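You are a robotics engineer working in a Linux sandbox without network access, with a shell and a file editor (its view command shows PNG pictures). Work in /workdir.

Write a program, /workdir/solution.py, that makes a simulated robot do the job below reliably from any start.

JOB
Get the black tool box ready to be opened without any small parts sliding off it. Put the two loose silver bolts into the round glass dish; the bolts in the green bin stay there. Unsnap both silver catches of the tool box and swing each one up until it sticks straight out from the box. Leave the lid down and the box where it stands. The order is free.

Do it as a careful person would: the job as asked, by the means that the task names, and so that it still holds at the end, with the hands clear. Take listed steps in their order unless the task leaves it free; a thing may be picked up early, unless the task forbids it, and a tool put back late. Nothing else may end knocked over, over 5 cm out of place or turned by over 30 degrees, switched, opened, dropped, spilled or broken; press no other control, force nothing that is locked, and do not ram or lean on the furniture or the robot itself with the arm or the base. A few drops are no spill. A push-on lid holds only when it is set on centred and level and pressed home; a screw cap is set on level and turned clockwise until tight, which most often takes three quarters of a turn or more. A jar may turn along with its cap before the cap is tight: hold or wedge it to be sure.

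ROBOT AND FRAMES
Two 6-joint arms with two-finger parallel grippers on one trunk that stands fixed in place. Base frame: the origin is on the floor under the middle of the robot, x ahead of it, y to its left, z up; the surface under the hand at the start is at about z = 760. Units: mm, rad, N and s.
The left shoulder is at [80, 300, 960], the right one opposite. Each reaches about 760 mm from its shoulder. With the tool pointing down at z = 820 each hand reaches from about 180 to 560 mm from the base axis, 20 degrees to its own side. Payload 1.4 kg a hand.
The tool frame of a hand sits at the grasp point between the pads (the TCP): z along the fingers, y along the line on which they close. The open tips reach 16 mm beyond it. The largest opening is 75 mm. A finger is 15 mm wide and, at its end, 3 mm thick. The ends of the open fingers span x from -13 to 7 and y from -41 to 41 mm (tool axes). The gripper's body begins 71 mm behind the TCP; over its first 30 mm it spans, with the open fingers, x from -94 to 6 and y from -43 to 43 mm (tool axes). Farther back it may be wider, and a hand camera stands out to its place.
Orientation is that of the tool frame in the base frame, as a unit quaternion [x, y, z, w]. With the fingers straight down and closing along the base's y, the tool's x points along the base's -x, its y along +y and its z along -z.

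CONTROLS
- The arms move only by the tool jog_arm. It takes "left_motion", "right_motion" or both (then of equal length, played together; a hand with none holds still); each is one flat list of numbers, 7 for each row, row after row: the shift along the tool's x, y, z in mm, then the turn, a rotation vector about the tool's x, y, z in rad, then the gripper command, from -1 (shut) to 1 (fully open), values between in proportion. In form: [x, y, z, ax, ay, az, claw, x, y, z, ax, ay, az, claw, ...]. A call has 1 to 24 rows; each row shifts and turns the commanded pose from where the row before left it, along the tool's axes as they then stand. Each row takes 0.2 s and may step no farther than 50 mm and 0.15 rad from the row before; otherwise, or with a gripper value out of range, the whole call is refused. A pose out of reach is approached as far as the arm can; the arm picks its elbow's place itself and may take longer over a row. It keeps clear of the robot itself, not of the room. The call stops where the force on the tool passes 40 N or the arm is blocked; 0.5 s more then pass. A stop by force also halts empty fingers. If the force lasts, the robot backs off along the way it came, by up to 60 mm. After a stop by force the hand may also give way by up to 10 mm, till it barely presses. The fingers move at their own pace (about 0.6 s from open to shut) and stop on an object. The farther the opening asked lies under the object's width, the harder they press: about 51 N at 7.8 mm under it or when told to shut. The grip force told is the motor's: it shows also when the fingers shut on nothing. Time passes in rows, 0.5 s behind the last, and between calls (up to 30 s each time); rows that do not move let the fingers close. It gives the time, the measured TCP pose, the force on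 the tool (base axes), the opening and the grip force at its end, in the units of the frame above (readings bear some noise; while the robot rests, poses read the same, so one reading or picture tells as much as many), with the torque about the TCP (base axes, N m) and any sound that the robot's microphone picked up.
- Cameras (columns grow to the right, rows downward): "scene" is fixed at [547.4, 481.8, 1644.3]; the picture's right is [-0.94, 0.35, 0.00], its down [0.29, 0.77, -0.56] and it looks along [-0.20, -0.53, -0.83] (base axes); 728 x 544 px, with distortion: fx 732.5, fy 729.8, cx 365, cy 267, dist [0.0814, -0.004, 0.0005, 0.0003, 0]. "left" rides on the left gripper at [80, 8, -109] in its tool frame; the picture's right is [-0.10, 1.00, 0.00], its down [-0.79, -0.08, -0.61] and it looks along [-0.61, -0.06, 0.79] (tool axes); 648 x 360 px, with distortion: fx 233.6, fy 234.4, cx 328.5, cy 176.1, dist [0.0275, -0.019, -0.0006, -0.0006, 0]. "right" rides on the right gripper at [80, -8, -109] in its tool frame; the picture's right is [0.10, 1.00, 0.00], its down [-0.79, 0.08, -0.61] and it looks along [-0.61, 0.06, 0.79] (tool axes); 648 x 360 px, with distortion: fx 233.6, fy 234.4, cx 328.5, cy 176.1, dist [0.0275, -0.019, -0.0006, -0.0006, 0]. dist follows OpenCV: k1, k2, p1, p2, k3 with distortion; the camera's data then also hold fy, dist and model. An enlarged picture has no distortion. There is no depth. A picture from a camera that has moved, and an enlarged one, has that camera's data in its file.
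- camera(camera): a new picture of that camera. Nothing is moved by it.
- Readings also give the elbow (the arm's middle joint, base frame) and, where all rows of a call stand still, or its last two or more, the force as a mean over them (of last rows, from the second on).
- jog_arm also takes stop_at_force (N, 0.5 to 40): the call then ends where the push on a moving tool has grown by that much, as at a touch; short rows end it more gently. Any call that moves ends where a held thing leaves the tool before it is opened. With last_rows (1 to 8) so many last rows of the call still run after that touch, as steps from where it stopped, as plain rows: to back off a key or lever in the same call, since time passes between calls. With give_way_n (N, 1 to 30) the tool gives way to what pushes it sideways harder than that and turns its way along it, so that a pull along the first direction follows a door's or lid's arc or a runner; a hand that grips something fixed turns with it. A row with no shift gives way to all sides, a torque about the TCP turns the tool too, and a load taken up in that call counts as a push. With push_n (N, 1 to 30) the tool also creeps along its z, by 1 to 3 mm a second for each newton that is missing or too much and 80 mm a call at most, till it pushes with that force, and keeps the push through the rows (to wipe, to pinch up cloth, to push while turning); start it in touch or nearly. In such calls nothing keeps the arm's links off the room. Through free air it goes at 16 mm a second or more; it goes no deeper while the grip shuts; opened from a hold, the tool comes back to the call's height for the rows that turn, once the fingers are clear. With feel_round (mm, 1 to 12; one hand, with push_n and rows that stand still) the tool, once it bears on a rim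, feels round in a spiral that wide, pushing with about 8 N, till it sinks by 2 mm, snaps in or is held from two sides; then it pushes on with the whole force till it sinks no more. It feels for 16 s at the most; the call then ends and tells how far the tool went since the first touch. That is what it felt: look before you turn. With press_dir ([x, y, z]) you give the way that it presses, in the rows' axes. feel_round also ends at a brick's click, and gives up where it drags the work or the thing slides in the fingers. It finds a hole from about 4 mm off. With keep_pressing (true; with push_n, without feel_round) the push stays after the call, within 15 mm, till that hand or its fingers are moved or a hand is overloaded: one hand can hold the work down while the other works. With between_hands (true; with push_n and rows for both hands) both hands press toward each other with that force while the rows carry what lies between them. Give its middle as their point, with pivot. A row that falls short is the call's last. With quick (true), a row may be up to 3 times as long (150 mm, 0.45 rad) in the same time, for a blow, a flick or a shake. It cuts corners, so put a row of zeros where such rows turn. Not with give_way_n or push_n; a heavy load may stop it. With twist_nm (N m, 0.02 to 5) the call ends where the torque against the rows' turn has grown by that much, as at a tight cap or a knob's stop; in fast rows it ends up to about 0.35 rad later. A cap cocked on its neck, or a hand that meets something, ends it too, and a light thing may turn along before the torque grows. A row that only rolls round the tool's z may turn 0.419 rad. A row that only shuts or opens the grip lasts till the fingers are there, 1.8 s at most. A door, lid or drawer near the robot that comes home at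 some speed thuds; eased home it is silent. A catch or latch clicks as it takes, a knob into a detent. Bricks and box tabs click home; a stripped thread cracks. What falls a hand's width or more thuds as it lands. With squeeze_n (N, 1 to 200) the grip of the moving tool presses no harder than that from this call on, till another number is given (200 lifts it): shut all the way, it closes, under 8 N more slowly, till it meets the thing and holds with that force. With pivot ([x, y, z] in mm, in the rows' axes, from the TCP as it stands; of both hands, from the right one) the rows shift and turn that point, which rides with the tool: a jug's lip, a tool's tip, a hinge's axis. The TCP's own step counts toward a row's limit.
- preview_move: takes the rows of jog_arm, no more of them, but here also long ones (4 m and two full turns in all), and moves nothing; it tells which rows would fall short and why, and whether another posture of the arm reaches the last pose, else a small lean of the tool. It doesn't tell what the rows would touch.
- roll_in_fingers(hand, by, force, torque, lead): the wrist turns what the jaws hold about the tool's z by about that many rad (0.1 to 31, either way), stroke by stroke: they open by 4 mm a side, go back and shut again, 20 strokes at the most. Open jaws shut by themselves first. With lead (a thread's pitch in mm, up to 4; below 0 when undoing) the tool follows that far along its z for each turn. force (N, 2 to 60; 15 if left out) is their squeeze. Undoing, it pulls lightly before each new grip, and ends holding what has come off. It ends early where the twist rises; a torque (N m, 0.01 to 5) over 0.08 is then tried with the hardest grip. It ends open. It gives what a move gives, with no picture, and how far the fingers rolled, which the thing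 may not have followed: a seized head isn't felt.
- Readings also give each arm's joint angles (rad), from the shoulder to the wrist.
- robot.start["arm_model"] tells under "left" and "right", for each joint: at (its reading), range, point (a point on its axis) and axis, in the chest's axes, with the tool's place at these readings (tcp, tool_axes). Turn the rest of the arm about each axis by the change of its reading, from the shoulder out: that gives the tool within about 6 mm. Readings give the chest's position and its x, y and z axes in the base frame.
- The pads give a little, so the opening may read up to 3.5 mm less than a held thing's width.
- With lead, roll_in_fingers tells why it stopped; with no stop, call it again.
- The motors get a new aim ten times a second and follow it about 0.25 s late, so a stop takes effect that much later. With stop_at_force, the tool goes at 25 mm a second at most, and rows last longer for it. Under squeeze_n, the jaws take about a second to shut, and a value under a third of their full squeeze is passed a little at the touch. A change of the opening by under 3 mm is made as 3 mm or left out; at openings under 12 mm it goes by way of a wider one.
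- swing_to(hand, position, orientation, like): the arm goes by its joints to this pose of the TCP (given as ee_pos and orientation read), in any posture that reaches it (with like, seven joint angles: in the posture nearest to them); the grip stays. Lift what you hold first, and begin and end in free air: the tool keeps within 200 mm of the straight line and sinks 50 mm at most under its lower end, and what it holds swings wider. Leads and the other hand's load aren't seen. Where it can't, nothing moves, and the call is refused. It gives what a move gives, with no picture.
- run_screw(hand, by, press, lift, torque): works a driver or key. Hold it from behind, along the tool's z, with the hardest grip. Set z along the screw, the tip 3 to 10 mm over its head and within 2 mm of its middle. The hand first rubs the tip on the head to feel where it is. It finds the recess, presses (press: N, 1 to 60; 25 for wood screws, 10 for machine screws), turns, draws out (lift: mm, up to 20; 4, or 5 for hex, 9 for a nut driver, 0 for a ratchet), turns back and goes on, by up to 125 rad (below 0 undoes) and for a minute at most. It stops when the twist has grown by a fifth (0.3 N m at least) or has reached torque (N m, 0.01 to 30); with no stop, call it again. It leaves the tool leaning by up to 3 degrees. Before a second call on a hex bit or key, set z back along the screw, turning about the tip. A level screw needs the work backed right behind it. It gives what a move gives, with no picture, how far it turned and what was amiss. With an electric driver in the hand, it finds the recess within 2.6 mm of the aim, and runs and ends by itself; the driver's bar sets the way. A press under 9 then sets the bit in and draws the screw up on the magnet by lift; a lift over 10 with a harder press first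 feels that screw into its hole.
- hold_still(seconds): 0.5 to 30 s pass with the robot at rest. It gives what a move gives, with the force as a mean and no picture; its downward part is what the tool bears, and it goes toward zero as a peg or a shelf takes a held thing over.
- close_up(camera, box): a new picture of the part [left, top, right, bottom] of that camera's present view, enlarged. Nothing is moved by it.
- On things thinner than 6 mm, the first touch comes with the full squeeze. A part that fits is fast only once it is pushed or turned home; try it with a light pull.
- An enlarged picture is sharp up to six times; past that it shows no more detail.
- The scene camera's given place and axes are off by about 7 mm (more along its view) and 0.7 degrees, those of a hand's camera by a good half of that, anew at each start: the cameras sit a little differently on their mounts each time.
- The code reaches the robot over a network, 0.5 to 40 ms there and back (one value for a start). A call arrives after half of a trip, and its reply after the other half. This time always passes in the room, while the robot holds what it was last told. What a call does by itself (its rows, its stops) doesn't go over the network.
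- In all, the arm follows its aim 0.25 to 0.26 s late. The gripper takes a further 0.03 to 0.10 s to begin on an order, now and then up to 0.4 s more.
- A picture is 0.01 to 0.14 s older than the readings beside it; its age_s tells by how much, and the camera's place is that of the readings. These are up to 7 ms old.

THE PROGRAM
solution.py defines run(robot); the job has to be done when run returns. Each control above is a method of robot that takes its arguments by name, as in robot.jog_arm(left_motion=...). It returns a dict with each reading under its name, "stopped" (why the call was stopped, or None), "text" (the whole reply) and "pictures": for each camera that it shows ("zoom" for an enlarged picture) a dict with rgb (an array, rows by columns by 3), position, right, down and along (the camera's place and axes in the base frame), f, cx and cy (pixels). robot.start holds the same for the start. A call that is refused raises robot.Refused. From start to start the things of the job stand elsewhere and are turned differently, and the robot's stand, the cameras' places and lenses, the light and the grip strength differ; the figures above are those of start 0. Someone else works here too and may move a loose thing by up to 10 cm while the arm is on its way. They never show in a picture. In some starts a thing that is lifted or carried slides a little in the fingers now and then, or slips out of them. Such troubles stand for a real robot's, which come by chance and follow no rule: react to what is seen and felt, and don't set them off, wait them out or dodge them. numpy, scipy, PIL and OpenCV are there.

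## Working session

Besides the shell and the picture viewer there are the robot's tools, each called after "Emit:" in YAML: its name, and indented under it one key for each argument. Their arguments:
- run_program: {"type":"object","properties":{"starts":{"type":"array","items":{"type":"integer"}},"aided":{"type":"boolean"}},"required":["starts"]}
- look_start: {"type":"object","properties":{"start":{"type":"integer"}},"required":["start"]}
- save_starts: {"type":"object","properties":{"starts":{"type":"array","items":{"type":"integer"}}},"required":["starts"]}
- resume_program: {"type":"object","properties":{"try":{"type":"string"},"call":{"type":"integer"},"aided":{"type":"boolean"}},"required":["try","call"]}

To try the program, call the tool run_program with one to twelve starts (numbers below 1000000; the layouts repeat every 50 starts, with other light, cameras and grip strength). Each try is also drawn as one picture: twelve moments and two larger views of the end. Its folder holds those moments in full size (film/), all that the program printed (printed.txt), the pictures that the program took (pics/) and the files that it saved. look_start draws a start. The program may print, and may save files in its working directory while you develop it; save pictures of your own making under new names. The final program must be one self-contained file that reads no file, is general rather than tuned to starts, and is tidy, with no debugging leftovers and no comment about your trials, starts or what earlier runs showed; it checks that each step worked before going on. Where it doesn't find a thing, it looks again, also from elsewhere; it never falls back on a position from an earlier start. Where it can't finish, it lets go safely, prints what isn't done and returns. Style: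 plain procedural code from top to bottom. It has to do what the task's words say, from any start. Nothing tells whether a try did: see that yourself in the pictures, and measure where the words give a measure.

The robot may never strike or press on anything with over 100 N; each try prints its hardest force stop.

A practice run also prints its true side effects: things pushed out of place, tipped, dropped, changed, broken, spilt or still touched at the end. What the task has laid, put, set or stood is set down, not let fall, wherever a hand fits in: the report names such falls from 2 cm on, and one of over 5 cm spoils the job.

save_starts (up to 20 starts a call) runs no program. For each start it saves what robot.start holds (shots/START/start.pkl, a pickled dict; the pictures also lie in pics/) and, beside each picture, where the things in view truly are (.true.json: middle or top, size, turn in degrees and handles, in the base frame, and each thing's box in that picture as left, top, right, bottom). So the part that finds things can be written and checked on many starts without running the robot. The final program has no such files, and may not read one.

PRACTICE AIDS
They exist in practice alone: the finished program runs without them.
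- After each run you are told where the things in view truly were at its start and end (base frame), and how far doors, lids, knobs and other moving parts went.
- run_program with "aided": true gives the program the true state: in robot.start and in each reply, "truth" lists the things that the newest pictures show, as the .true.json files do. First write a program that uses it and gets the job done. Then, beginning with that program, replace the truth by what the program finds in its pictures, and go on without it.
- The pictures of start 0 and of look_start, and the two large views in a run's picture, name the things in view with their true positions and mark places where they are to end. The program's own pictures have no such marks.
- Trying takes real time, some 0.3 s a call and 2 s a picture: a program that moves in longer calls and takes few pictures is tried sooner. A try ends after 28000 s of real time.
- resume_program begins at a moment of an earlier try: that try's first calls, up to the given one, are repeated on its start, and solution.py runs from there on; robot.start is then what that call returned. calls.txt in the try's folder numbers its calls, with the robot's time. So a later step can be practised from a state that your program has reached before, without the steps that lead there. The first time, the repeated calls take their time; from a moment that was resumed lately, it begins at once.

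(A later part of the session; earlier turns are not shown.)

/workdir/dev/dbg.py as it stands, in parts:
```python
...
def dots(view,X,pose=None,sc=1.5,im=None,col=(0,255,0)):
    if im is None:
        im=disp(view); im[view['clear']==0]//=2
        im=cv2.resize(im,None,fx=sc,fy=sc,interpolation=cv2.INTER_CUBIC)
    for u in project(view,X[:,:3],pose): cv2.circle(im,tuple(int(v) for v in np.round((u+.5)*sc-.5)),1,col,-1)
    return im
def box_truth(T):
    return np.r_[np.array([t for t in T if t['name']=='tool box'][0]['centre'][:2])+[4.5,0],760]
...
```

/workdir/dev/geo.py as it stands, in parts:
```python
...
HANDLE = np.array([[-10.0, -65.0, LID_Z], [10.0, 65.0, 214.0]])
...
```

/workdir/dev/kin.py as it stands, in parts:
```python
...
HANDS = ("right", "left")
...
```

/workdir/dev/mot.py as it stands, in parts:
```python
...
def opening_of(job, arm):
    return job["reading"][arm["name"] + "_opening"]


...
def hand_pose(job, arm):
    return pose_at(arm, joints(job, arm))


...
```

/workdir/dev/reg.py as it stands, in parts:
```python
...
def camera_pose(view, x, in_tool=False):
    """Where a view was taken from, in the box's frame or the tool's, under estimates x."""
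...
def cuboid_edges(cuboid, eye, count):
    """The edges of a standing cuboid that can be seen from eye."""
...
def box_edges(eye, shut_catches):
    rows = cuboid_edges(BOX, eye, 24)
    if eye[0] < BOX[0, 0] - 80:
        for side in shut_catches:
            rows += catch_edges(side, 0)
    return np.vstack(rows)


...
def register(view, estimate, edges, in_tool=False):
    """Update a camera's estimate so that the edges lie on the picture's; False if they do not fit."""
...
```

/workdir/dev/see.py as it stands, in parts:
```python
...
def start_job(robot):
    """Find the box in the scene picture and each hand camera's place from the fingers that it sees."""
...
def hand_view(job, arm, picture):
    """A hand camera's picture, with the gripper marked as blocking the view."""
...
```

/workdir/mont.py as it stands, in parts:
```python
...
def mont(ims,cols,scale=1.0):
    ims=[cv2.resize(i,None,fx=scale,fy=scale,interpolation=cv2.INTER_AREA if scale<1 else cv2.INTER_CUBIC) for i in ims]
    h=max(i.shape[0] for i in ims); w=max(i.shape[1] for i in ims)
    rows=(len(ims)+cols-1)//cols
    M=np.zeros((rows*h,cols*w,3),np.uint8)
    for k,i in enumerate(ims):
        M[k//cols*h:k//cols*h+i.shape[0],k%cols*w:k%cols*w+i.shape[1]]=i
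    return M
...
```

Emit:
run_program:
  starts: [51,53,104,7,58,109,12,65,118,28,87,139]
  aided: true

```text
start 51: the program ran to its end; ended at 38 s after 30 calls; force stops 0; side effects: none; picture: runs/014_start51/film.png
truly, at the start (base frame, mm): bolt middle [577.0, 68.0, 945.0], turned -124.0 degrees; glass dish middle [536.0, -321.0, 772.0], turned -96.0 degrees; bolt middle [673.0, -85.0, 945.0], turned 164.0 degrees; right tool box catch middle [519.0, -12.0, 870.0], turned to -0.0 degrees (shut 0.0, open 100.0); left tool box catch middle [519.0, 212.0, 870.0], turned to -0.0 degrees (shut 0.0, open 100.0); tool box lid middle [629.0, 100.0, 925.0], turned to -0.0 degrees (shut 0.0, open 105.0); tool box middle [625.0, 100.0, 820.0], turned -90.0 degrees; debug probe middle [728.0, -254.0, 764.0], turned -90.0 degrees; cream debug wire middle [786.0, -169.0, 782.0]; green debug wire middle [790.0, -172.0, 785.0]; blue debug wire middle [789.0, -170.0, 780.0]; purple debug wire middle [792.0, -172.0, 778.0]; flux brush middle [719.0, -560.0, 766.0], turned -90.0 degrees; USB dock middle [818.0, 185.0, 775.0], turned -90.0 degrees
truly, at the end (base frame, mm): bolt middle [577.0, 68.0, 945.0], turned -124.0 degrees; glass dish middle [536.0, -321.0, 772.0], turned -96.0 degrees; bolt middle [673.0, -85.0, 945.0], turned 164.0 degrees; right tool box catch middle [519.0, -12.0, 870.0], turned to -0.0 degrees (shut 0.0, open 100.0); left tool box catch middle [519.0, 212.0, 870.0], turned to -0.0 degrees (shut 0.0, open 100.0); tool box lid middle [629.0, 100.0, 925.0], turned to -0.0 degrees (shut 0.0, open 105.0); tool box middle [625.0, 100.0, 820.0], turned -90.0 degrees
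truly, parts that move: right tool box catch turns from 0 (shut) to 100 (open) degrees: -0 at the start, -0 to -0 on the way, -0 at the end; left tool box catch turns from 0 (shut) to 100 (open) degrees: -0 at the start, -0 to -0 on the way, -0 at the end; tool box lid turns from 0 (shut) to 105 (open) degrees: -0 at the start, -0 to -0 on the way, -0 at the end; lamp shade turns from 0 (shut) to 40 (open) degrees: 0 at the start, 0 to 0 on the way, 0 at the end
A True 3.4 [-0.43  0.1  -1.79] 3.7
B True 5.8 [-1.18 -1.75  1.51] 2.3
C True 7.2 [-2.39  0.53  1.47] 1.2
E True 9.2 [ 0.67 -2.15  2.93] 2.0
F True 11.2 [-1.94 -1.66 10.5 ] 1.9
A True 21.2 [-0.41  0.97 -2.09] 3.5
B True 23.4 [-1.23  0.83 -0.47] 1.8
C True 24.9 [-2.47  0.08  0.24] 1.8
D True 26.8 [ 0.76  0.37 -4.46] 2.4
E True 29.1 [-2.96 -1.84  0.83] 2.7
F True 31.1 [-2.6   1.67  9.22] 2.8

start 53: the program ran to its end; ended at 37 s after 30 calls; force stops 0; side effects: none; picture: runs/014_start53/film.png
truly, at the start (base frame, mm): bolt middle [736.0, -3.0, 945.0], turned -58.0 degrees; glass dish middle [688.0, -425.0, 772.0], turned 51.0 degrees; bolt middle [612.0, 12.0, 945.0], turned -96.0 degrees; right tool box catch middle [569.0, -112.0, 870.0], turned to -0.0 degrees (shut 0.0, open 100.0); left tool box catch middle [569.0, 112.0, 870.0], turned to -0.0 degrees (shut 0.0, open 100.0); debug probe middle [778.0, -354.0, 764.0], turned -90.0 degrees; tool box lid middle [679.0, 0.0, 925.0], turned to -0.0 degrees (shut 0.0, open 105.0); tool box middle [675.0, 0.0, 820.0], turned -90.0 degrees
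truly, at the end (base frame, mm): bolt middle [736.0, -3.0, 945.0], turned -58.0 degrees; glass dish middle [688.0, -425.0, 772.0], turned 51.0 degrees; bolt middle [612.0, 12.0, 945.0], turned -96.0 degrees; right tool box catch middle [569.0, -112.0, 870.0], turned to -0.0 degrees (shut 0.0, open 100.0); left tool box catch middle [569.0, 112.0, 870.0], turned to -0.0 degrees (shut 0.0, open 100.0)
truly, parts that move: right tool box catch turns from 0 (shut) to 100 (open) degrees: -0 at the start, -0 to -0 on the way, -0 at the end; left tool box catch turns from 0 (shut) to 100 (open) degrees: -0 at the start, -0 to -0 on the way, -0 at the end; tool box lid turns from 0 (shut) to 105 (open) degrees: -0 at the start, -0 to -0 on the way, -0 at the end; lamp shade turns from 0 (shut) to 40 (open) degrees: 0 at the start, 0 to 0 on the way, 0 at the end
A True 3.0 [ 0.95  0.75 -4.95] 4.2
B True 5.2 [0.01 0.54 0.06] 2.9
C True 6.6 [-3.25  2.75 -1.42] 1.2
E True 8.3 [-3.56 -0.19  0.03] 1.4
F True 10.3 [-1.   -1.56 11.07] 1.8
A True 19.6 [ 0.19 -0.84 -1.45] 2.7
B True 21.9 [ 0.28 -1.33  0.3 ] 2.1
C True 23.4 [-2.74 -2.9   1.47] 2.0
D True 25.2 [ 2.09  0.92 -3.16] 2.5
E True 27.4 [-3.02 -1.72  3.14] 2.8
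F True 29.4 [-2.58  0.91  9.5 ] 2.8

start 104: the program ran to its end; ended at 42 s after 30 calls; force stops 0; side effects: none; picture: runs/014_start104/film.png
truly, at the start (base frame, mm): bolt middle [637.0, -166.0, 945.0], turned 42.0 degrees; glass dish middle [494.0, -378.0, 772.0], turned 143.0 degrees; bolt middle [601.0, -80.0, 945.0], turned -85.0 degrees; right tool box catch middle [469.0, -112.0, 870.0], turned to -0.0 degrees (shut 0.0, open 100.0); left tool box catch middle [469.0, 112.0, 870.0], turned to -0.0 degrees (shut 0.0, open 100.0); debug probe middle [678.0, -354.0, 764.0], turned -90.0 degrees; tool box lid middle [579.0, 0.0, 925.0], turned to -0.0 degrees (shut 0.0, open 105.0); cream debug wire middle [736.0, -269.0, 782.0]; green debug wire middle [740.0, -272.0, 785.0]; blue debug wire middle [739.0, -270.0, 780.0]; tool box middle [575.0, 0.0, 820.0], turned -90.0 degrees; purple debug wire middle [742.0, -272.0, 778.0]; orange jumper wire middle [759.0, -199.0, 849.0]; long white jumper wire middle [777.0, -168.0, 864.0]; pink jumper wire middle [779.0, -173.0, 859.0]; small logic chip middle [804.0, -208.0, 886.0], turned -90.0 degrees
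truly, at the end (base frame, mm): bolt middle [637.0, -166.0, 945.0], turned 42.0 degrees; glass dish middle [494.0, -378.0, 772.0], turned 143.0 degrees; bolt middle [601.0, -80.0, 945.0], turned -85.0 degrees; right tool box catch middle [469.0, -112.0, 870.0], turned to -0.0 degrees (shut 0.0, open 100.0); left tool box catch middle [469.0, 112.0, 870.0], turned to -0.0 degrees (shut 0.0, open 100.0); debug probe middle [678.0, -354.0, 764.0], turned -90.0 degrees; tool box lid middle [579.0, 0.0, 925.0], turned to -0.0 degrees (shut 0.0, open 105.0)
truly, parts that move: right tool box catch turns from 0 (shut) to 100 (open) degrees: -0 at the start, -0 to -0 on the way, -0 at the end; left tool box catch turns from 0 (shut) to 100 (open) degrees: -0 at the start, -0 to -0 on the way, -0 at the end; tool box lid turns from 0 (shut) to 105 (open) degrees: -0 at the start, -0 to -0 on the way, -0 at the end; lamp shade turns from 0 (shut) to 40 (open) degrees: 0 at the start, 0 to 0 on the way, 0 at the end
A True 3.2 [-1.73  2.1  -2.98] 2.7
B True 6.0 [-1.27 -0.23 -0.15] 3.5
C True 7.6 [-4.37  2.19  0.8 ] 2.2
E True 9.3 [-3.12 -2.26  1.02] 2.1
F True 11.3 [-2.54 -1.57 11.2 ] 1.9
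A True 23.4 [-0.35  0.73 -3.78] 2.8
B True 26.0 [-2.15 -0.25  0.96] 2.2
C True 27.6 [-2.42 -2.4  -0.84] 1.6
D True 29.7 [ 4.06 -0.57 -1.4 ] 2.9
E True 32.2 [-2.34 -3.65  3.49] 3.5
F True 34.2 [-1.57  1.23  8.21] 2.9

start 7: the program ran to its end; ended at 39 s after 30 calls; force stops 0; side effects: none; picture: runs/014_start7/film.png
truly, at the start (base frame, mm): bolt middle [673.0, -107.0, 945.0], turned -11.0 degrees; glass dish middle [599.0, -345.0, 772.0], turned -68.0 degrees; bolt middle [551.0, -172.0, 943.0], turned 3.0 degrees; right tool box catch middle [519.0, -112.0, 870.0], turned to -0.0 degrees (shut 0.0, open 100.0); left tool box catch middle [519.0, 112.0, 870.0], turned to -0.0 degrees (shut 0.0, open 100.0); tool box lid middle [629.0, 0.0, 925.0], turned to -0.0 degrees (shut 0.0, open 105.0); tool box middle [625.0, 0.0, 820.0], turned -90.0 degrees; green debug wire middle [790.0, -272.0, 785.0]; orange jumper wire middle [809.0, -199.0, 849.0]
truly, at the end (base frame, mm): bolt middle [673.0, -107.0, 945.0], turned -11.0 degrees; glass dish middle [599.0, -345.0, 772.0], turned -68.0 degrees; bolt middle [551.0, -172.0, 943.0], turned 3.0 degrees; right tool box catch middle [519.0, -112.0, 870.0], turned to -0.0 degrees (shut 0.0, open 100.0); left tool box catch middle [519.0, 112.0, 870.0], turned to -0.0 degrees (shut 0.0, open 100.0)
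truly, parts that move: right tool box catch turns from 0 (shut) to 100 (open) degrees: -0 at the start, -0 to -0 on the way, -0 at the end; left tool box catch turns from 0 (shut) to 100 (open) degrees: -0 at the start, -0 to -0 on the way, -0 at the end; tool box lid turns from 0 (shut) to 105 (open) degrees: -0 at the start, -0 to -0 on the way, -0 at the end; lamp shade turns from 0 (shut) to 40 (open) degrees: 0 at the start, 0 to 0 on the way, 0 at the end; tweezer leg turns from 0 (shut) to 4 (open) degrees: 0 at the start, 0 to 0 on the way, 0 at the end
A True 2.9 [ 2.75  2.15 -2.22] 3.9
B True 5.2 [-1.16  0.58 -1.6 ] 2.5
C True 6.7 [-3.93  1.44 -2.05] 1.7
E True 8.5 [0.4  1.98 3.29] 2.1
F True 10.9 [-1.26  0.03  3.51] 2.6
A True 20.3 [ 0.19 -1.28 -5.06] 3.4
B True 22.6 [-2.16  1.3  -0.99] 2.4
C True 24.1 [-2.39  0.37 -2.38] 1.7
D True 26.2 [ 1.08 -0.17 -5.25] 2.7
E True 28.8 [ 2.82 -1.78 -0.41] 2.6
F True 31.0 [-2.38  1.48  7.81] 2.7

start 58: the program ran to its end; ended at 39 s after 30 calls; force stops 0; side effects: none; picture: runs/014_start58/film.png
truly, at the start (base frame, mm): bolt middle [680.0, -39.0, 945.0], turned -7.0 degrees; glass dish middle [667.0, -260.0, 772.0], turned 87.0 degrees; bolt middle [574.0, -115.0, 945.0], turned -145.0 degrees; right tool box catch middle [519.0, -62.0, 870.0], turned to -0.0 degrees (shut 0.0, open 100.0); left tool box catch middle [519.0, 162.0, 870.0], turned to -0.0 degrees (shut 0.0, open 100.0); tool box lid middle [629.0, 50.0, 925.0], turned to -0.0 degrees (shut 0.0, open 105.0); tool box middle [625.0, 50.0, 820.0], turned -90.0 degrees; debug probe middle [728.0, -304.0, 764.0], turned -90.0 degrees; cream debug wire middle [786.0, -219.0, 782.0]; green debug wire middle [790.0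, -222.0, 785.0]; blue debug wire middle [789.0, -220.0, 780.0]; purple debug wire middle [792.0, -222.0, 778.0]; orange jumper wire middle [809.0, -149.0, 849.0]
truly, at the end (base frame, mm): bolt middle [680.0, -39.0, 945.0], turned -7.0 degrees; glass dish middle [667.0, -260.0, 772.0], turned 87.0 degrees; bolt middle [575.0, -117.0, 945.0], turned -137.0 degrees; right tool box catch middle [519.0, -62.0, 870.0], turned to -0.0 degrees (shut 0.0, open 100.0); left tool box catch middle [519.0, 162.0, 870.0], turned to -0.0 degrees (shut 0.0, open 100.0); tool box lid middle [629.0, 50.0, 925.0], turned to -0.0 degrees (shut 0.0, open 105.0)
truly, parts that move: right tool box catch turns from 0 (shut) to 100 (open) degrees: -0 at the start, -0 to -0 on the way, -0 at the end; left tool box catch turns from 0 (shut) to 100 (open) degrees: -0 at the start, -0 to -0 on the way, -0 at the end; tool box lid turns from 0 (shut) to 105 (open) degrees: -0 at the start, -0 to -0 on the way, -0 at the end; lamp shade turns from 0 (shut) to 40 (open) degrees: 0 at the start, 0 to 0 on the way, 0 at the end
A True 3.3 [ 0.29  0.69 -2.8 ] 3.8
B True 5.9 [-0.53 -0.26  0.08] 2.1
C True 7.4 [-2.35  1.37 -0.34] 1.8
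E True 9.0 [-3.36 -0.66  2.69] 2.1
F True 11.0 [-2.05 -2.74  8.3 ] 2.4
A True 21.0 [-0.13  0.05 -3.21] 2.9
B True 23.2 [-1.86 -0.02 -0.01] 2.8
C True 24.8 [-3.24 -1.13  1.22] 2.0
D True 26.9 [ 3.1  -0.83 -3.79] 1.9
E True 29.3 [-3.07 -2.18  2.13] 1.9
F True 31.6 [-2.72  1.8   8.54] 2.9

start 109: the program ran to its end; ended at 42 s after 30 calls; force stops 0; side effects: none; picture: runs/014_start109/film.png
truly, at the start (base frame, mm): bolt middle [611.0, -168.0, 945.0], turned -59.0 degrees; glass dish middle [533.0, -423.0, 772.0], turned -128.0 degrees; bolt middle [632.0, -69.0, 945.0], turned 173.0 degrees; right tool box catch middle [469.0, -112.0, 870.0], turned to -0.0 degrees (shut 0.0, open 100.0); left tool box catch middle [469.0, 112.0, 870.0], turned to -0.0 degrees (shut 0.0, open 100.0); debug probe middle [678.0, -354.0, 764.0], turned -90.0 degrees; tool box lid middle [579.0, 0.0, 925.0], turned to -0.0 degrees (shut 0.0, open 105.0); cream debug wire middle [736.0, -269.0, 782.0]; tool box middle [575.0, 0.0, 820.0], turned -90.0 degrees; cross screwdriver middle [676.0, 584.0, 775.0], turned -89.0 degrees; USB dock middle [768.0, 85.0, 775.0], turned -90.0 degrees
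truly, at the end (base frame, mm): bolt middle [611.0, -168.0, 945.0], turned -59.0 degrees; glass dish middle [533.0, -423.0, 772.0], turned -128.0 degrees; bolt middle [632.0, -69.0, 945.0], turned 173.0 degrees; right tool box catch middle [469.0, -112.0, 870.0], turned to -0.0 degrees (shut 0.0, open 100.0); left tool box catch middle [469.0, 112.0, 870.0], turned to -0.0 degrees (shut 0.0, open 100.0); debug probe middle [678.0, -354.0, 764.0], turned -90.0 degrees; tool box lid middle [579.0, 0.0, 925.0], turned to -0.0 degrees (shut 0.0, open 105.0)
truly, parts that move: right tool box catch turns from 0 (shut) to 100 (open) degrees: -0 at the start, -0 to -0 on the way, -0 at the end; left tool box catch turns from 0 (shut) to 100 (open) degrees: -0 at the start, -0 to -0 on the way, -0 at the end; tool box lid turns from 0 (shut) to 105 (open) degrees: -0 at the start, -0 to -0 on the way, -0 at the end; lamp shade turns from 0 (shut) to 40 (open) degrees: 0 at the start, 0 to 0 on the way, 0 at the end
A True 3.3 [ 1.07 -1.73 -1.24] 3.7
B True 6.1 [-1.62  1.86 -0.37] 3.2
C True 8.0 [-4.89 -0.23  1.95] 2.1
E True 9.6 [-5.02 -0.01  1.08] 1.5
F True 11.6 [-0.8  -1.47 10.15] 2.2
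A True 22.7 [-0.02 -0.28 -1.02] 4.2
B True 25.4 [ 0.94 -0.78 -0.98] 2.5
C True 27.0 [-1.38 -2.39 -0.41] 2.2
D True 29.0 [ 3.91 -1.76 -1.17] 2.2
E True 31.5 [-2.02  0.46  4.26] 2.5
F True 33.5 [-2.42  0.93  6.85] 1.8

start 12: the program ran to its end; ended at 39 s after 30 calls; force stops 0; side effects: none; picture: runs/014_start12/film.png
truly, at the start (base frame, mm): bolt middle [667.0, -63.0, 945.0], turned 135.0 degrees; glass dish middle [575.0, -247.0, 772.0], turned -165.0 degrees; bolt middle [546.0, -48.0, 945.0], turned 105.0 degrees; right tool box catch middle [519.0, -12.0, 870.0], turned to -0.0 degrees (shut 0.0, open 100.0); left tool box catch middle [519.0, 212.0, 870.0], turned to -0.0 degrees (shut 0.0, open 100.0); tool box lid middle [629.0, 100.0, 925.0], turned to -0.0 degrees (shut 0.0, open 105.0); tool box middle [625.0, 100.0, 820.0], turned -90.0 degrees; debug probe middle [728.0, -254.0, 764.0], turned -90.0 degrees; cream debug wire middle [786.0, -169.0, 782.0]; green debug wire middle [790.0, -172.0, 785.0]; blue debug wire middle [789.0, -170.0, 780.0]; purple debug wire middle [792.0, -172.0, 778.0]; flux brush middle [719.0, -560.0, 766.0], turned -90.0 degrees; USB dock middle [818.0, 185.0, 775.0], turned -90.0 degrees
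truly, at the end (base frame, mm): bolt middle [667.0, -63.0, 945.0], turned 135.0 degrees; glass dish middle [575.0, -247.0, 772.0], turned -165.0 degrees; bolt middle [546.0, -48.0, 945.0], turned 105.0 degrees; right tool box catch middle [519.0, -12.0, 870.0], turned to -0.0 degrees (shut 0.0, open 100.0); left tool box catch middle [519.0, 212.0, 870.0], turned to -0.0 degrees (shut 0.0, open 100.0); tool box lid middle [629.0, 100.0, 925.0], turned to -0.0 degrees (shut 0.0, open 105.0); tool box middle [625.0, 100.0, 820.0], turned -90.0 degrees
truly, parts that move: right tool box catch turns from 0 (shut) to 100 (open) degrees: -0 at the start, -0 to -0 on the way, -0 at the end; left tool box catch turns from 0 (shut) to 100 (open) degrees: -0 at the start, -0 to -0 on the way, -0 at the end; tool box lid turns from 0 (shut) to 105 (open) degrees: -0 at the start, -0 to -0 on the way, -0 at the end; lamp shade turns from 0 (shut) to 40 (open) degrees: 0 at the start, 0 to 0 on the way, 0 at the end
A True 3.2 [ 2.89  1.84 -2.47] 2.4
B True 5.9 [-1.64  0.75  2.69] 3.4
C True 7.6 [-5.36  0.93 -0.99] 1.6
E True 9.2 [-3.35  0.89  6.16] 1.6
F True 11.3 [-1.81 -2.21  7.97] 1.7
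A True 21.8 [ 0.69  1.42 -1.87] 4.0
B True 24.0 [ 0.15  0.65 -0.42] 1.7
C True 25.5 [-0.75  1.15 -1.37] 1.2
D True 27.4 [ 0.97  1.35 -0.25] 1.7
E True 29.6 [-1.72 -1.9   5.09] 2.4
F True 31.9 [-1.36  0.3  11.14] 1.6

start 65: the program ran to its end; ended at 42 s after 30 calls; force stops 0; side effects: none; picture: runs/014_start65/film.png
truly, at the start (base frame, mm): bolt middle [581.0, -110.0, 945.0], turned 24.0 degrees; glass dish middle [579.0, -285.0, 772.0], turned -78.0 degrees; bolt middle [509.0, -115.0, 945.0], turned 81.0 degrees; right tool box catch middle [469.0, -62.0, 870.0], turned to -0.0 degrees (shut 0.0, open 100.0); left tool box catch middle [469.0, 162.0, 870.0], turned to -0.0 degrees (shut 0.0, open 100.0); debug probe middle [678.0, -304.0, 764.0], turned -90.0 degrees; cream debug wire middle [736.0, -219.0, 782.0]; green debug wire middle [740.0, -222.0, 785.0]; blue debug wire middle [739.0, -220.0, 780.0]; purple debug wire middle [742.0, -222.0, 778.0]; tool box lid middle [579.0, 50.0, 925.0], turned to -0.0 degrees (shut 0.0, open 105.0); tool box middle [575.0, 50.0, 820.0], turned -90.0 degrees; orange jumper wire middle [759.0, -149.0, 849.0]; red power plug middle [780.0, -395.0, 764.0], turned -90.0 degrees; pink jumper wire middle [779.0, -123.0, 859.0]; long white jumper wire middle [777.0, -118.0, 864.0]
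truly, at the end (base frame, mm): bolt middle [581.0, -110.0, 945.0], turned 24.0 degrees; glass dish middle [579.0, -285.0, 772.0], turned -78.0 degrees; bolt middle [509.0, -115.0, 945.0], turned 81.0 degrees; right tool box catch middle [469.0, -62.0, 870.0], turned to -0.0 degrees (shut 0.0, open 100.0); left tool box catch middle [469.0, 162.0, 870.0], turned to -0.0 degrees (shut 0.0, open 100.0); tool box lid middle [579.0, 50.0, 925.0], turned to -0.0 degrees (shut 0.0, open 105.0); debug probe middle [678.0, -304.0, 764.0], turned -90.0 degrees; tool box middle [575.0, 50.0, 820.0], turned -90.0 degrees
truly, parts that move: right tool box catch turns from 0 (shut) to 100 (open) degrees: -0 at the start, -0 to -0 on the way, -0 at the end; left tool box catch turns from 0 (shut) to 100 (open) degrees: -0 at the start, -0 to -0 on the way, -0 at the end; tool box lid turns from 0 (shut) to 105 (open) degrees: -0 at the start, -0 to -0 on the way, -0 at the end; lamp shade turns from 0 (shut) to 40 (open) degrees: 0 at the start, 0 to 0 on the way, 0 at the end
A True 3.3 [0.38 0.3  4.79] 2.5
B True 6.3 [-2.2   0.22 -1.18] 3.0
C True 7.9 [-2.91  0.85 -0.89] 1.6
E True 9.7 [-1.3  -1.01  6.29] 1.5
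F True 11.9 [-0.51 -2.46 10.14] 3.0
A True 23.4 [-0.3  -0.37 -4.04] 3.2
B True 25.9 [-2.3  -0.37 -0.14] 3.4
C True 27.3 [ 0.01 -1.1   0.6 ] 1.6
D True 29.3 [ 4.04 -1.12 -2.8 ] 2.1
E True 31.9 [-0.62 -1.83  6.65] 2.8
F True 34.4 [-2.11  1.02  7.86] 3.1

start 118: the program ran to its end; ended at 41 s after 30 calls; force stops 0; side effects: none; picture: runs/014_start118/film.png
truly, at the start (base frame, mm): bolt middle [537.0, -1.0, 945.0], turned 71.0 degrees; glass dish middle [526.0, -346.0, 772.0], turned 18.0 degrees; bolt middle [600.0, -106.0, 945.0], turned 127.0 degrees; right tool box catch middle [469.0, -62.0, 870.0], turned to -0.0 degrees (shut 0.0, open 100.0); left tool box catch middle [469.0, 162.0, 870.0], turned to -0.0 degrees (shut 0.0, open 100.0); debug probe middle [678.0, -304.0, 764.0], turned -90.0 degrees; cream debug wire middle [736.0, -219.0, 782.0]; green debug wire middle [740.0, -222.0, 785.0]; blue debug wire middle [739.0, -220.0, 780.0]; purple debug wire middle [742.0, -222.0, 778.0]; tool box lid middle [579.0, 50.0, 925.0], turned to -0.0 degrees (shut 0.0, open 105.0); tool box middle [575.0, 50.0, 820.0], turned -90.0 degrees; orange jumper wire middle [759.0, -149.0, 849.0]; red power plug middle [780.0, -395.0, 764.0], turned -90.0 degrees; pink jumper wire middle [779.0, -123.0, 859.0]; long white jumper wire middle [777.0, -118.0, 864.0]
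truly, at the end (base frame, mm): bolt middle [537.0, -1.0, 945.0], turned 71.0 degrees; glass dish middle [526.0, -346.0, 772.0], turned 18.0 degrees; bolt middle [600.0, -106.0, 945.0], turned 127.0 degrees; right tool box catch middle [469.0, -62.0, 870.0], turned to -0.0 degrees (shut 0.0, open 100.0); left tool box catch middle [469.0, 162.0, 870.0], turned to -0.0 degrees (shut 0.0, open 100.0); tool box lid middle [579.0, 50.0, 925.0], turned to -0.0 degrees (shut 0.0, open 105.0); tool box middle [575.0, 50.0, 820.0], turned -90.0 degrees; debug probe middle [678.0, -304.0, 764.0], turned -90.0 degrees
truly, parts that move: right tool box catch turns from 0 (shut) to 100 (open) degrees: -0 at the start, -0 to -0 on the way, -0 at the end; left tool box catch turns from 0 (shut) to 100 (open) degrees: -0 at the start, -0 to -0 on the way, -0 at the end; tool box lid turns from 0 (shut) to 105 (open) degrees: -0 at the start, -0 to -0 on the way, -0 at the end; lamp shade turns from 0 (shut) to 40 (open) degrees: 0 at the start, 0 to 0 on the way, 0 at the end
A True 3.3 [-0.19  0.29  2.07] 4.8
B True 6.3 [-0.96 -0.17 -0.32] 4.3
C True 7.9 [-2.58  1.39 -0.73] 1.9
E True 9.6 [-4.44  1.77 -0.45] 1.7
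F True 11.8 [-1.79 -1.34 10.2 ] 2.7
A True 23.6 [-1.2   0.98 -3.39] 2.4
B True 25.8 [-1.1  -0.78 -0.7 ] 2.7
C True 27.2 [-1.85 -2.56 -0.27] 1.8
D True 29.2 [ 2.74 -0.28 -2.58] 2.2
E True 31.7 [-2.81 -3.62  0.63] 2.0
F True 33.9 [-0.41  0.59  7.09] 2.3

start 28: the program ran to its end; ended at 39 s after 30 calls; force stops 0; side effects: none; picture: runs/014_start28/film.png
truly, at the start (base frame, mm): bolt middle [718.0, -55.0, 945.0], turned 80.0 degrees; glass dish middle [589.0, -382.0, 772.0], turned -159.0 degrees; bolt middle [582.0, -109.0, 945.0], turned 47.0 degrees; right tool box catch middle [519.0, -62.0, 870.0], turned to -0.0 degrees (shut 0.0, open 100.0); left tool box catch middle [519.0, 162.0, 870.0], turned to -0.0 degrees (shut 0.0, open 100.0); tool box lid middle [629.0, 50.0, 925.0], turned to -0.0 degrees (shut 0.0, open 105.0); tool box middle [625.0, 50.0, 820.0], turned -90.0 degrees; debug probe middle [728.0, -304.0, 764.0], turned -90.0 degrees; cream debug wire middle [786.0, -219.0, 782.0]; green debug wire middle [790.0, -222.0, 785.0]; blue debug wire middle [789.0, -220.0, 780.0]; purple debug wire middle [792.0, -222.0, 778.0]; orange jumper wire middle [809.0, -149.0, 849.0]
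truly, at the end (base frame, mm): bolt middle [644.0, -69.0, 945.0], turned 109.0 degrees; glass dish middle [589.0, -382.0, 772.0], turned -159.0 degrees; bolt middle [582.0, -109.0, 945.0], turned 47.0 degrees; right tool box catch middle [519.0, -62.0, 870.0], turned to -0.0 degrees (shut 0.0, open 100.0); left tool box catch middle [519.0, 162.0, 870.0], turned to -0.0 degrees (shut 0.0, open 100.0); tool box lid middle [629.0, 50.0, 925.0], turned to -0.0 degrees (shut 0.0, open 105.0)
truly, parts that move: right tool box catch turns from 0 (shut) to 100 (open) degrees: -0 at the start, -0 to -0 on the way, -0 at the end; left tool box catch turns from 0 (shut) to 100 (open) degrees: -0 at the start, -0 to -0 on the way, -0 at the end; tool box lid turns from 0 (shut) to 105 (open) degrees: -0 at the start, -0 to -0 on the way, -0 at the end; lamp shade turns from 0 (shut) to 40 (open) degrees: 0 at the start, 0 to 0 on the way, 0 at the end
A True 3.3 [ 0.83  0.55 -3.16] 3.0
B True 5.7 [ 0.04  1.18 -0.28] 2.3
C True 7.1 [-1.36  1.05  1.93] 1.5
E True 8.7 [-4.04 -0.31  3.1 ] 1.6
F True 10.7 [-1.67  0.26  8.85] 2.2
A True 21.1 [-0.11 -0.7  -4.34] 3.6
B True 23.4 [-0.25  0.07 -0.6 ] 2.1
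C True 24.8 [-3.87 -3.42 -0.62] 1.9
D True 26.8 [-0.21 -0.92 -6.06] 1.7
E True 29.2 [-4.94 -0.85  2.75] 3.0
F True 31.4 [-1.27 -0.56  9.45] 3.0

start 87: the program ran to its end; ended at 38 s after 30 calls; force stops 0; side effects: none; picture: runs/014_start87/film.png
truly, at the start (base frame, mm): bolt middle [696.0, -32.0, 945.0], turned 171.0 degrees; glass dish middle [575.0, -397.0, 772.0], turned 18.0 degrees; bolt middle [583.0, -52.0, 945.0], turned -41.0 degrees; right tool box catch middle [519.0, -112.0, 870.0], turned to -0.0 degrees (shut 0.0, open 100.0); left tool box catch middle [519.0, 112.0, 870.0], turned to -0.0 degrees (shut 0.0, open 100.0); debug probe middle [728.0, -354.0, 764.0], turned -90.0 degrees; tool box lid middle [629.0, 0.0, 925.0], turned to -0.0 degrees (shut 0.0, open 105.0); tool box middle [625.0, 0.0, 820.0], turned -90.0 degrees; cream debug wire middle [786.0, -269.0, 782.0]; green debug wire middle [790.0, -272.0, 785.0]; blue debug wire middle [789.0, -270.0, 780.0]; purple debug wire middle [792.0, -272.0, 778.0]; orange jumper wire middle [809.0, -199.0, 849.0]
truly, at the end (base frame, mm): bolt middle [696.0, -32.0, 945.0], turned 171.0 degrees; glass dish middle [575.0, -397.0, 772.0], turned 18.0 degrees; bolt middle [583.0, -52.0, 945.0], turned -41.0 degrees; right tool box catch middle [519.0, -112.0, 870.0], turned to -0.0 degrees (shut 0.0, open 100.0); left tool box catch middle [519.0, 112.0, 870.0], turned to -0.0 degrees (shut 0.0, open 100.0)
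truly, parts that move: right tool box catch turns from 0 (shut) to 100 (open) degrees: -0 at the start, -0 to -0 on the way, -0 at the end; left tool box catch turns from 0 (shut) to 100 (open) degrees: -0 at the start, -0 to -0 on the way, -0 at the end; tool box lid turns from 0 (shut) to 105 (open) degrees: -0 at the start, -0 to -0 on the way, -0 at the end; lamp shade turns from 0 (shut) to 40 (open) degrees: 0 at the start, 0 to 0 on the way, 0 at the end
A True 3.0 [-0.36  1.69 -4.19] 2.5
B True 5.3 [-2.73 -1.31  0.74] 1.8
C True 6.7 [-4.19  1.8   0.54] 1.5
E True 8.3 [-4.32  0.42  2.86] 1.6
F True 10.5 [-1.37 -2.58 11.01] 2.8
A True 20.7 [ 1.66 -0.46 -4.36] 2.7
B True 22.9 [-1.42 -0.34  1.41] 2.9
C True 24.3 [-1.12 -3.21 -0.4 ] 1.4
D True 26.3 [ 2.98 -1.26 -1.83] 2.7
E True 28.8 [-3.6  -4.23  2.92] 2.9
F True 30.9 [-0.99 -0.01  7.44] 1.7

start 139: the program ran to its end; ended at 42 s after 30 calls; force stops 0; side effects: none; picture: runs/014_start139/film.png
truly, at the start (base frame, mm): bolt middle [650.0, -102.0, 945.0], turned 99.0 degrees; glass dish middle [498.0, -293.0, 772.0], turned 73.0 degrees; bolt middle [507.0, -28.0, 945.0], turned -31.0 degrees; right tool box catch middle [469.0, -62.0, 870.0], turned to -0.0 degrees (shut 0.0, open 100.0); left tool box catch middle [469.0, 162.0, 870.0], turned to -0.0 degrees (shut 0.0, open 100.0); debug probe middle [678.0, -304.0, 764.0], turned -90.0 degrees; cream debug wire middle [736.0, -219.0, 782.0]; green debug wire middle [740.0, -222.0, 785.0]; blue debug wire middle [739.0, -220.0, 780.0]; tool box lid middle [579.0, 50.0, 925.0], turned to -0.0 degrees (shut 0.0, open 105.0); purple debug wire middle [742.0, -222.0, 778.0]; tool box middle [575.0, 50.0, 820.0], turned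 -90.0 degrees; orange jumper wire middle [759.0, -149.0, 849.0]; red power plug middle [780.0, -395.0, 764.0], turned -90.0 degrees; pink jumper wire middle [779.0, -123.0, 859.0]; long white jumper wire middle [777.0, -118.0, 864.0]
truly, at the end (base frame, mm): bolt middle [650.0, -102.0, 945.0], turned 99.0 degrees; glass dish middle [498.0, -293.0, 772.0], turned 73.0 degrees; bolt middle [592.0, -75.0, 945.0], turned -31.0 degrees; right tool box catch middle [469.0, -62.0, 870.0], turned to -0.0 degrees (shut 0.0, open 100.0); left tool box catch middle [469.0, 162.0, 870.0], turned to -0.0 degrees (shut 0.0, open 100.0); tool box lid middle [579.0, 50.0, 925.0], turned to -0.0 degrees (shut 0.0, open 105.0); tool box middle [575.0, 50.0, 820.0], turned -90.0 degrees; debug probe middle [678.0, -304.0, 764.0], turned -90.0 degrees
truly, parts that move: right tool box catch turns from 0 (shut) to 100 (open) degrees: -0 at the start, -0 to -0 on the way, -0 at the end; left tool box catch turns from 0 (shut) to 100 (open) degrees: -0 at the start, -0 to -0 on the way, -0 at the end; tool box lid turns from 0 (shut) to 105 (open) degrees: -0 at the start, -0 to -0 on the way, -0 at the end; lamp shade turns from 0 (shut) to 40 (open) degrees: 0 at the start, 0 to 0 on the way, 0 at the end
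A True 3.1 [0.54 0.09 3.44] 3.8
B True 6.1 [ 0.31  1.02 -0.42] 3.7
C True 7.8 [-2.52  1.97 -1.05] 1.4
E True 9.4 [-1.82  0.76  1.61] 1.3
F True 11.8 [-0.64 -0.51  4.94] 2.9
A True 23.8 [ 0.24  1.87 -3.55] 3.6
B True 26.1 [-1.26 -1.24 -0.87] 2.5
C True 27.5 [-1.9  -2.03  0.55] 1.6
D True 29.6 [ 2.97  0.83 -2.27] 2.3
E True 32.0 [-4.5  -1.97  1.23] 3.3
F True 34.4 [-1.23  0.58  7.73] 2.8
```

```bash
cd /workdir; cat > dev/rep.py <<'EOF'
for f in ('kin','geo','reg','mot','see','dbg'): exec(open(f'/workdir/dev/{f}.py').read())
os.chdir('/workdir')
class Fake: pass
def load(path):
    D=pickle.load(open(path+'/log.pkl','rb')); r=Fake(); r.start=D['start']; job=start_job(r); return job,D
EOF
cat > /tmp/t3.py <<'EOF'
exec(open('/workdir/dev/rep.py').read())
ALL=[]
for path in sorted(glob.glob('runs/01[34]_*')):
    job,D=load(path); o=path[5:]
    for l in D['log']:
        if l['cam']=='scene': continue
        arm=job[l['cam']]; job['reading']=l['read']; v=hand_view(job,arm,l['pic'])
        arm['cov']=arm['cov']+np.diag(np.r_[.3,.3,0,0,[.0015]*6,[0]*6]**2)
        p0=hand_pose(job,arm)[0]
        E=box_edges(camera_pose(v,arm['x'])[0],HANDS)
        ok=register(v,arm,E); p1=hand_pose(job,arm)[0]
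        o+=' %s%s%s %d/%d %.0f %.1f|'%(l['cam'][0],l['tag'],'' if ok else '!!',*v['fit'],np.linalg.norm(p1-p0))
        v['pose']=camera_pose(v,arm['x']); v.update(x=arm['x'],path=path,tag=l['tag'],h=l['cam'],ok=ok,op=opening_of(job,arm)); v['image']=v['image'].astype(np.float16); ALL.append(v)
    print(o)
    for h in HANDS: print('    ',h,job[h]['x'][:3]-box_truth(D['start']['truth']),np.degrees(job[h]['x'][3:10]),job[h]['x'][10:13],np.degrees(job[h]['x'][13:]))
pickle.dump(ALL,open('/tmp/all.pkl','wb'))
EOF
python /tmp/t3.py | cut -c1-250
```

```text
013_start0 lA 58/66 5 10.9| lB 169/194 2 4.5| lC 72/87 8 2.2| rA 118/122 4 17.1| rB 194/217 7 4.2| rC 120/140 1 1.2| rD 210/226 7 2.0| rG 125/125 5 2.6|
     right [13.82 -2.97 -2.96] [-0.25 -0.24  0.24  0.   -2.51 -0.21 -3.94] [ 5.3   3.21 -5.2 ] [-0.12 -0.13 -0.19]
     left [ 0.87  3.26 -0.93] [-0.23 -1.25 -0.35 -0.01  0.57 -2.99  3.02] [ 4.75 -1.73  7.25] [-0.12  0.03 -0.06]
013_start22 lA 120/126 5 17.2| lB 188/218 6 5.2| lC 137/157 1 1.2| lE 42/59 7 4.2| lF!! 20/28 1 0.0| lG 100/108 2 1.9| rA 132/135 1 10.3| rB 217/243 2 1.5| rC 147/174 1 0.9| rD 200/222 2 1.6| rE 104/130 5 2.9| rF 25/33 1 1.3| rG 127/128 2 1.3|
     right [11.29 -4.64 -1.91] [-0.14 -0.35  0.16  0.01 -1.85  1.06  0.84] [0.52 0.46 8.27] [-0.37 -0.16 -0.1 ]
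     left [-7.4  -0.89 -0.97] [-0.08 -0.06  0.01  0.1   2.71  0.32  3.  ] [1.55 1.87 3.41] [-0.76  0.41  0.37]
014_start104 lA 119/123 4 17.4| lB 161/213 6 3.0| lC 110/135 4 1.7| lE 30/45 2 2.2| lF!! 11/16 0 0.0| lG 116/118 2 1.4| rA 113/114 1 4.6| rB 172/211 4 2.3| rC 117/132 6 1.9| rD 122/143 10 2.2| rE 29/42 6 3.4| rF!! 11/15 2 0.0| rG 101/109 2 1.4|
     right [-1.53  0.47 -0.43] [ 0.22  0.38  0.65 -0.54  1.34  1.46  0.17] [1.48 0.56 5.84] [-0.26 -0.14 -0.08]
     left [-3.15  4.25 -0.7 ] [ 0.22  0.12  0.35 -0.11  2.36 -0.73  4.49] [ 1.6   2.42 -6.27] [-0.35  0.32  0.29]
014_start109 lA 107/111 6 29.1| lB 179/210 5 2.8| lC 110/132 2 1.3| lE 33/48 2 2.0| lF!! 11/17 1 0.0| lG 106/125 2 1.3| rA 90/92 3 25.0| rB 171/215 2 1.4| rC 115/135 3 1.4| rD 123/143 6 1.9| rE 32/39 2 2.1| rF!! 8/14 0 0.0| rG 97/99 2 1.3|
     right [ 1.55 -5.46  1.47] [-0.22  0.38  0.17 -0.55  1.55  2.1  -1.24] [-2.07 -0.41  2.6 ] [-0.02 -0.02  0.02]
     left [14.6  -5.61 -1.95] [-0.2  -0.43  0.07 -0.19 -2.48 -0.48 -3.08] [ 1.11 -2.72 -6.99] [-0.46  0.22  0.11]
014_start118 lA 80/92 2 11.5| lB 157/197 4 2.4| lC 92/116 7 1.9| lE 25/38 2 1.6| lF!! 9/12 0 0.0| lG 109/120 2 1.7| rA 113/125 0 4.2| rB 189/219 4 2.2| rC 116/139 8 2.4| rD 159/171 7 1.4| rE 39/50 5 3.1| rF!! 10/17 0 0.0| rG 109/119 3 1.4|
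     right [ 7.63  1.47 -1.72] [ 0.1  -0.48  0.47 -0.25 -0.93 -1.28 -0.95] [-3.97 -4.67  3.55] [-0.06 -0.08  0.02]
     left [12.4  -0.88 -2.5 ] [-0.15 -0.62 -0.05 -0.08 -2.06 -1.68  0.22] [-0.63  0.89 -4.47] [-0.23 -0.07 -0.09]
014_start12 lA 86/89 2 15.2| lB 193/223 3 2.1| lC 109/137 3 1.2| lE 32/43 4 2.8| lF!! 17/20 0 0.0| lG 112/122 3 2.0| rA 117/124 3 12.6| rB 183/227 4 2.7| rC 148/173 2 1.1| rD 190/224 1 0.6| rE 66/99 4 3.1| rF!! 18/31 2 0.0| rG 109/109 4 2.4|
     right [-9.34 10.74 -2.31] [ 0.63 -0.61  0.91 -0.52  2.21 -2.38  3.7 ] [-0.71  1.8  -1.19] [-0.07 -0.12 -0.04]
     left [ 5.91  4.29 -1.65] [ 0.27  0.04 -0.23  0.08 -0.15 -0.42  1.88] [ 3.61 -1.11  0.28] [-0.33  0.15  0.05]
014_start139 lA 64/79 3 15.7| lB 158/204 8 5.7| lC 110/130 5 1.7| lE!! 21/38 1 0.0| lF!! 7/12 0 0.0| lG 94/107 0 0.4| rA 109/110 5 16.1| rB 189/216 4 5.4| rC 112/135 8 2.3| rD 144/159 4 1.6| rE 31/48 3 2.4| rF!! 8/18 1 0.0| rG 80/87 1 1.2|
     right [17.    4.71 -3.14] [ 0.18  0.49  0.36 -0.56 -3.06  1.76  4.69] [ 0.77  1.42 -2.78] [ 0.1  -0.1  -0.01]
     left [-8.96  1.89  2.24] [ 0.25  0.48  0.11 -0.28  3.58  0.51 -0.27] [-1.1  -1.88  9.09] [-0.32  0.14  0.08]
014_start28 lA 127/129 1 8.8| lB 167/219 9 3.0| lC 114/141 20 3.5| lE 42/51 1 1.9| lF!! 11/23 1 0.0| lG 115/121 6 2.6| rA 135/136 5 16.4| rB 196/225 13 3.7| rC 131/160 17 3.7| rD 172/191 25 3.5| rE 53/71 4 2.9| rF!! 10/24 0 0.0| rG 80/115 3 1.8|
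     right [14.14  6.71 -2.96] [ 0.06 -0.97  1.09 -0.51 -2.49 -2.74  2.74] [ 7.21 -2.15  4.84] [-0.29 -0.21 -0.25]
     left [ 2.62 -5.72 -2.32] [-0.52 -0.2   0.25 -0.11  0.23 -0.29 -2.62] [ 0.67  2.41 -7.64] [-0.49  0.45  0.26]
014_start51 lA 124/125 7 22.4| lB 176/214 8 2.4| lC 121/142 14 2.9| lE 33/45 2 1.8| lF!! 15/20 0 0.0| lG 104/107 6 3.0| rA 130/133 2 7.6| rB 211/231 2 2.0| rC 155/169 2 1.3| rD 207/219 4 1.4| rE 71/101 4 2.9| rF!! 22/31 2 0.0| rG 97/115 3 2.5|
     right [ 7.37  6.49 -2.08] [ 0.28 -0.02  0.55 -0.58 -0.84 -1.04  3.62] [-1.24  0.8  -6.75] [-0.23 -0.09  0.01]
     left [-10.92   1.33  -0.08] [ 0.07  0.66  0.65 -0.45  4.1   0.98  4.24] [-3.25  3.81 -2.37] [-0.23  0.26  0.27]
014_start53 lA 117/125 1 9.0| lB 180/219 2 1.7| lC 156/174 1 1.0| lE 71/103 3 2.5| lF!! 13/33 0 0.0| lG 115/120 3 2.4| rA 131/133 1 9.6| rB 188/227 2 2.7| rC 136/176 10 2.7| rD 149/190 4 1.3| rE 43/77 4 3.2| rF!! 17/30 0 0.0| rG 113/115 4 2.8|
     right [ 0.4   1.04 -1.28] [-0.12 -0.26  1.22 -1.41  1.94 -0.85 -0.45] [-0.1  -2.42  6.64] [-0.06  0.01  0.03]
     left [-7.63 -1.94 -2.41] [-0.16 -0.07  0.27  0.06  2.55 -0.13  1.2 ] [ 4.8  -0.23 -2.52] [-0.19  0.24  0.11]
014_start58 lA 125/126 1 8.7| lB 188/226 6 3.0| lC 109/140 6 1.9| lE 25/50 2 1.9| lF!! 15/20 0 0.0| lG 119/125 3 2.1| rA 127/129 2 11.8| rB 204/223 2 0.6| rC 142/160 4 1.2| rD 156/176 2 1.1| rE 48/71 2 1.8| rF!! 22/27 0 0.0| rG 103/111 3 1.9|
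     right [-3.73 -5.16 -1.23] [-0.26  0.03  0.31 -0.1   2.04  1.93 -2.73] [-1.83  2.49 -4.43] [-0.35 -0.05 -0.02]
     left [ 4.27 -2.46 -2.57] [-0.3  -0.27 -0.14  0.32 -0.75 -0.16 -0.19] [-0.64 -2.56 -0.47] [-0.08  0.09  0.03]
014_start65 lA 86/96 2 2.6| lB 177/216 4 4.3| lC 106/135 3 1.3| lE 32/40 4 2.4| lF!! 7/14 1 0.0| lG 120/129 3 2.0| rA 119/121 4 19.7| rB 167/213 9 5.2| rC 111/139 7 2.6| rD 166/200 11 2.2| rE!! 24/49 4 0.0| rF!! 16/17 1 0.0| rG 118/124 3 1.8|
     right [-8.01  3.54 -1.11] [ 0.33 -0.83  0.29  0.23  2.   -3.77 -4.02] [-0.88  2.07  1.  ] [-0.35 -0.26 -0.19]
     left [-1.77  3.23 -2.7 ] [ 0.18 -0.58  0.25 -0.12  1.86 -2.24  1.41] [-5.11 -4.02 -8.85] [-0.28 -0.11 -0.02]
014_start7 lA 122/129 5 21.6| lB 172/215 5 2.6| lC 139/156 8 2.7| lE 30/55 1 1.0| lF!! 18/23 1 0.0| lG 90/107 9 3.7| rA 131/131 1 8.4| rB 192/218 7 1.8| rC 112/150 4 1.7| rD 149/164 5 1.5| rE 32/52 0 0.8| rF!! 9/22 1 0.0| rG 95/105 1 1.3|
     right [ 6.3   3.79 -2.5 ] [ 0.3  -0.56  0.58 -0.2  -1.09 -1.04  1.46] [3.96 0.04 0.79] [-0.34 -0.11 -0.12]
     left [-5.76 -3.55 -1.7 ] [ 0.09  0.98  0.59 -0.13  2.55  2.65  0.03] [-1.05  1.36  3.61] [-0.29  0.18  0.11]
014_start87 lA 121/124 1 7.0| lB 170/213 12 3.2| lC 130/143 6 2.1| lE 27/55 1 1.4| lF!! 4/22 2 0.0| lG 99/108 3 1.8| rA 122/126 1 7.6| rB 193/213 8 2.4| rC 124/143 6 2.1| rD 138/162 13 2.4| rE 30/52 2 2.0| rF!! 17/20 1 0.0| rG 88/108 2 1.7|
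     right [ 6.65  4.9  -2.55] [ 0.26 -0.32  0.66 -0.47 -0.95 -1.57  0.83] [ 2.35 -0.67  8.32] [-0.63  0.12  0.08]
     left [ 6.1   3.21 -2.29] [-0.04 -0.03  0.29 -0.3   0.01 -1.12  0.48] [0.29 0.46 4.06] [-0.59  0.18  0.09]
```

```bash
cd /workdir; cat > /tmp/t4.py <<'EOF'
exec(open('/workdir/dev/rep.py').read())
A=pickle.load(open('/tmp/all.pkl','rb')); ims=[]
for v in A:
    if v['path'].endswith('start28') and v['h']=='right' and v['tag']!='F':
        v['image']=v['image'].astype(np.float32)
        E=box_edges(v['pose'][0],HANDS); E=np.vstack([E]+cuboid_edges(HANDLE,v['pose'][0],6)); ims.append(dots(v,E))
cv2.imwrite('/tmp/m.png',mont(ims,2,1))
EOF
python /tmp/t4.py
```

```text
(no output)
```

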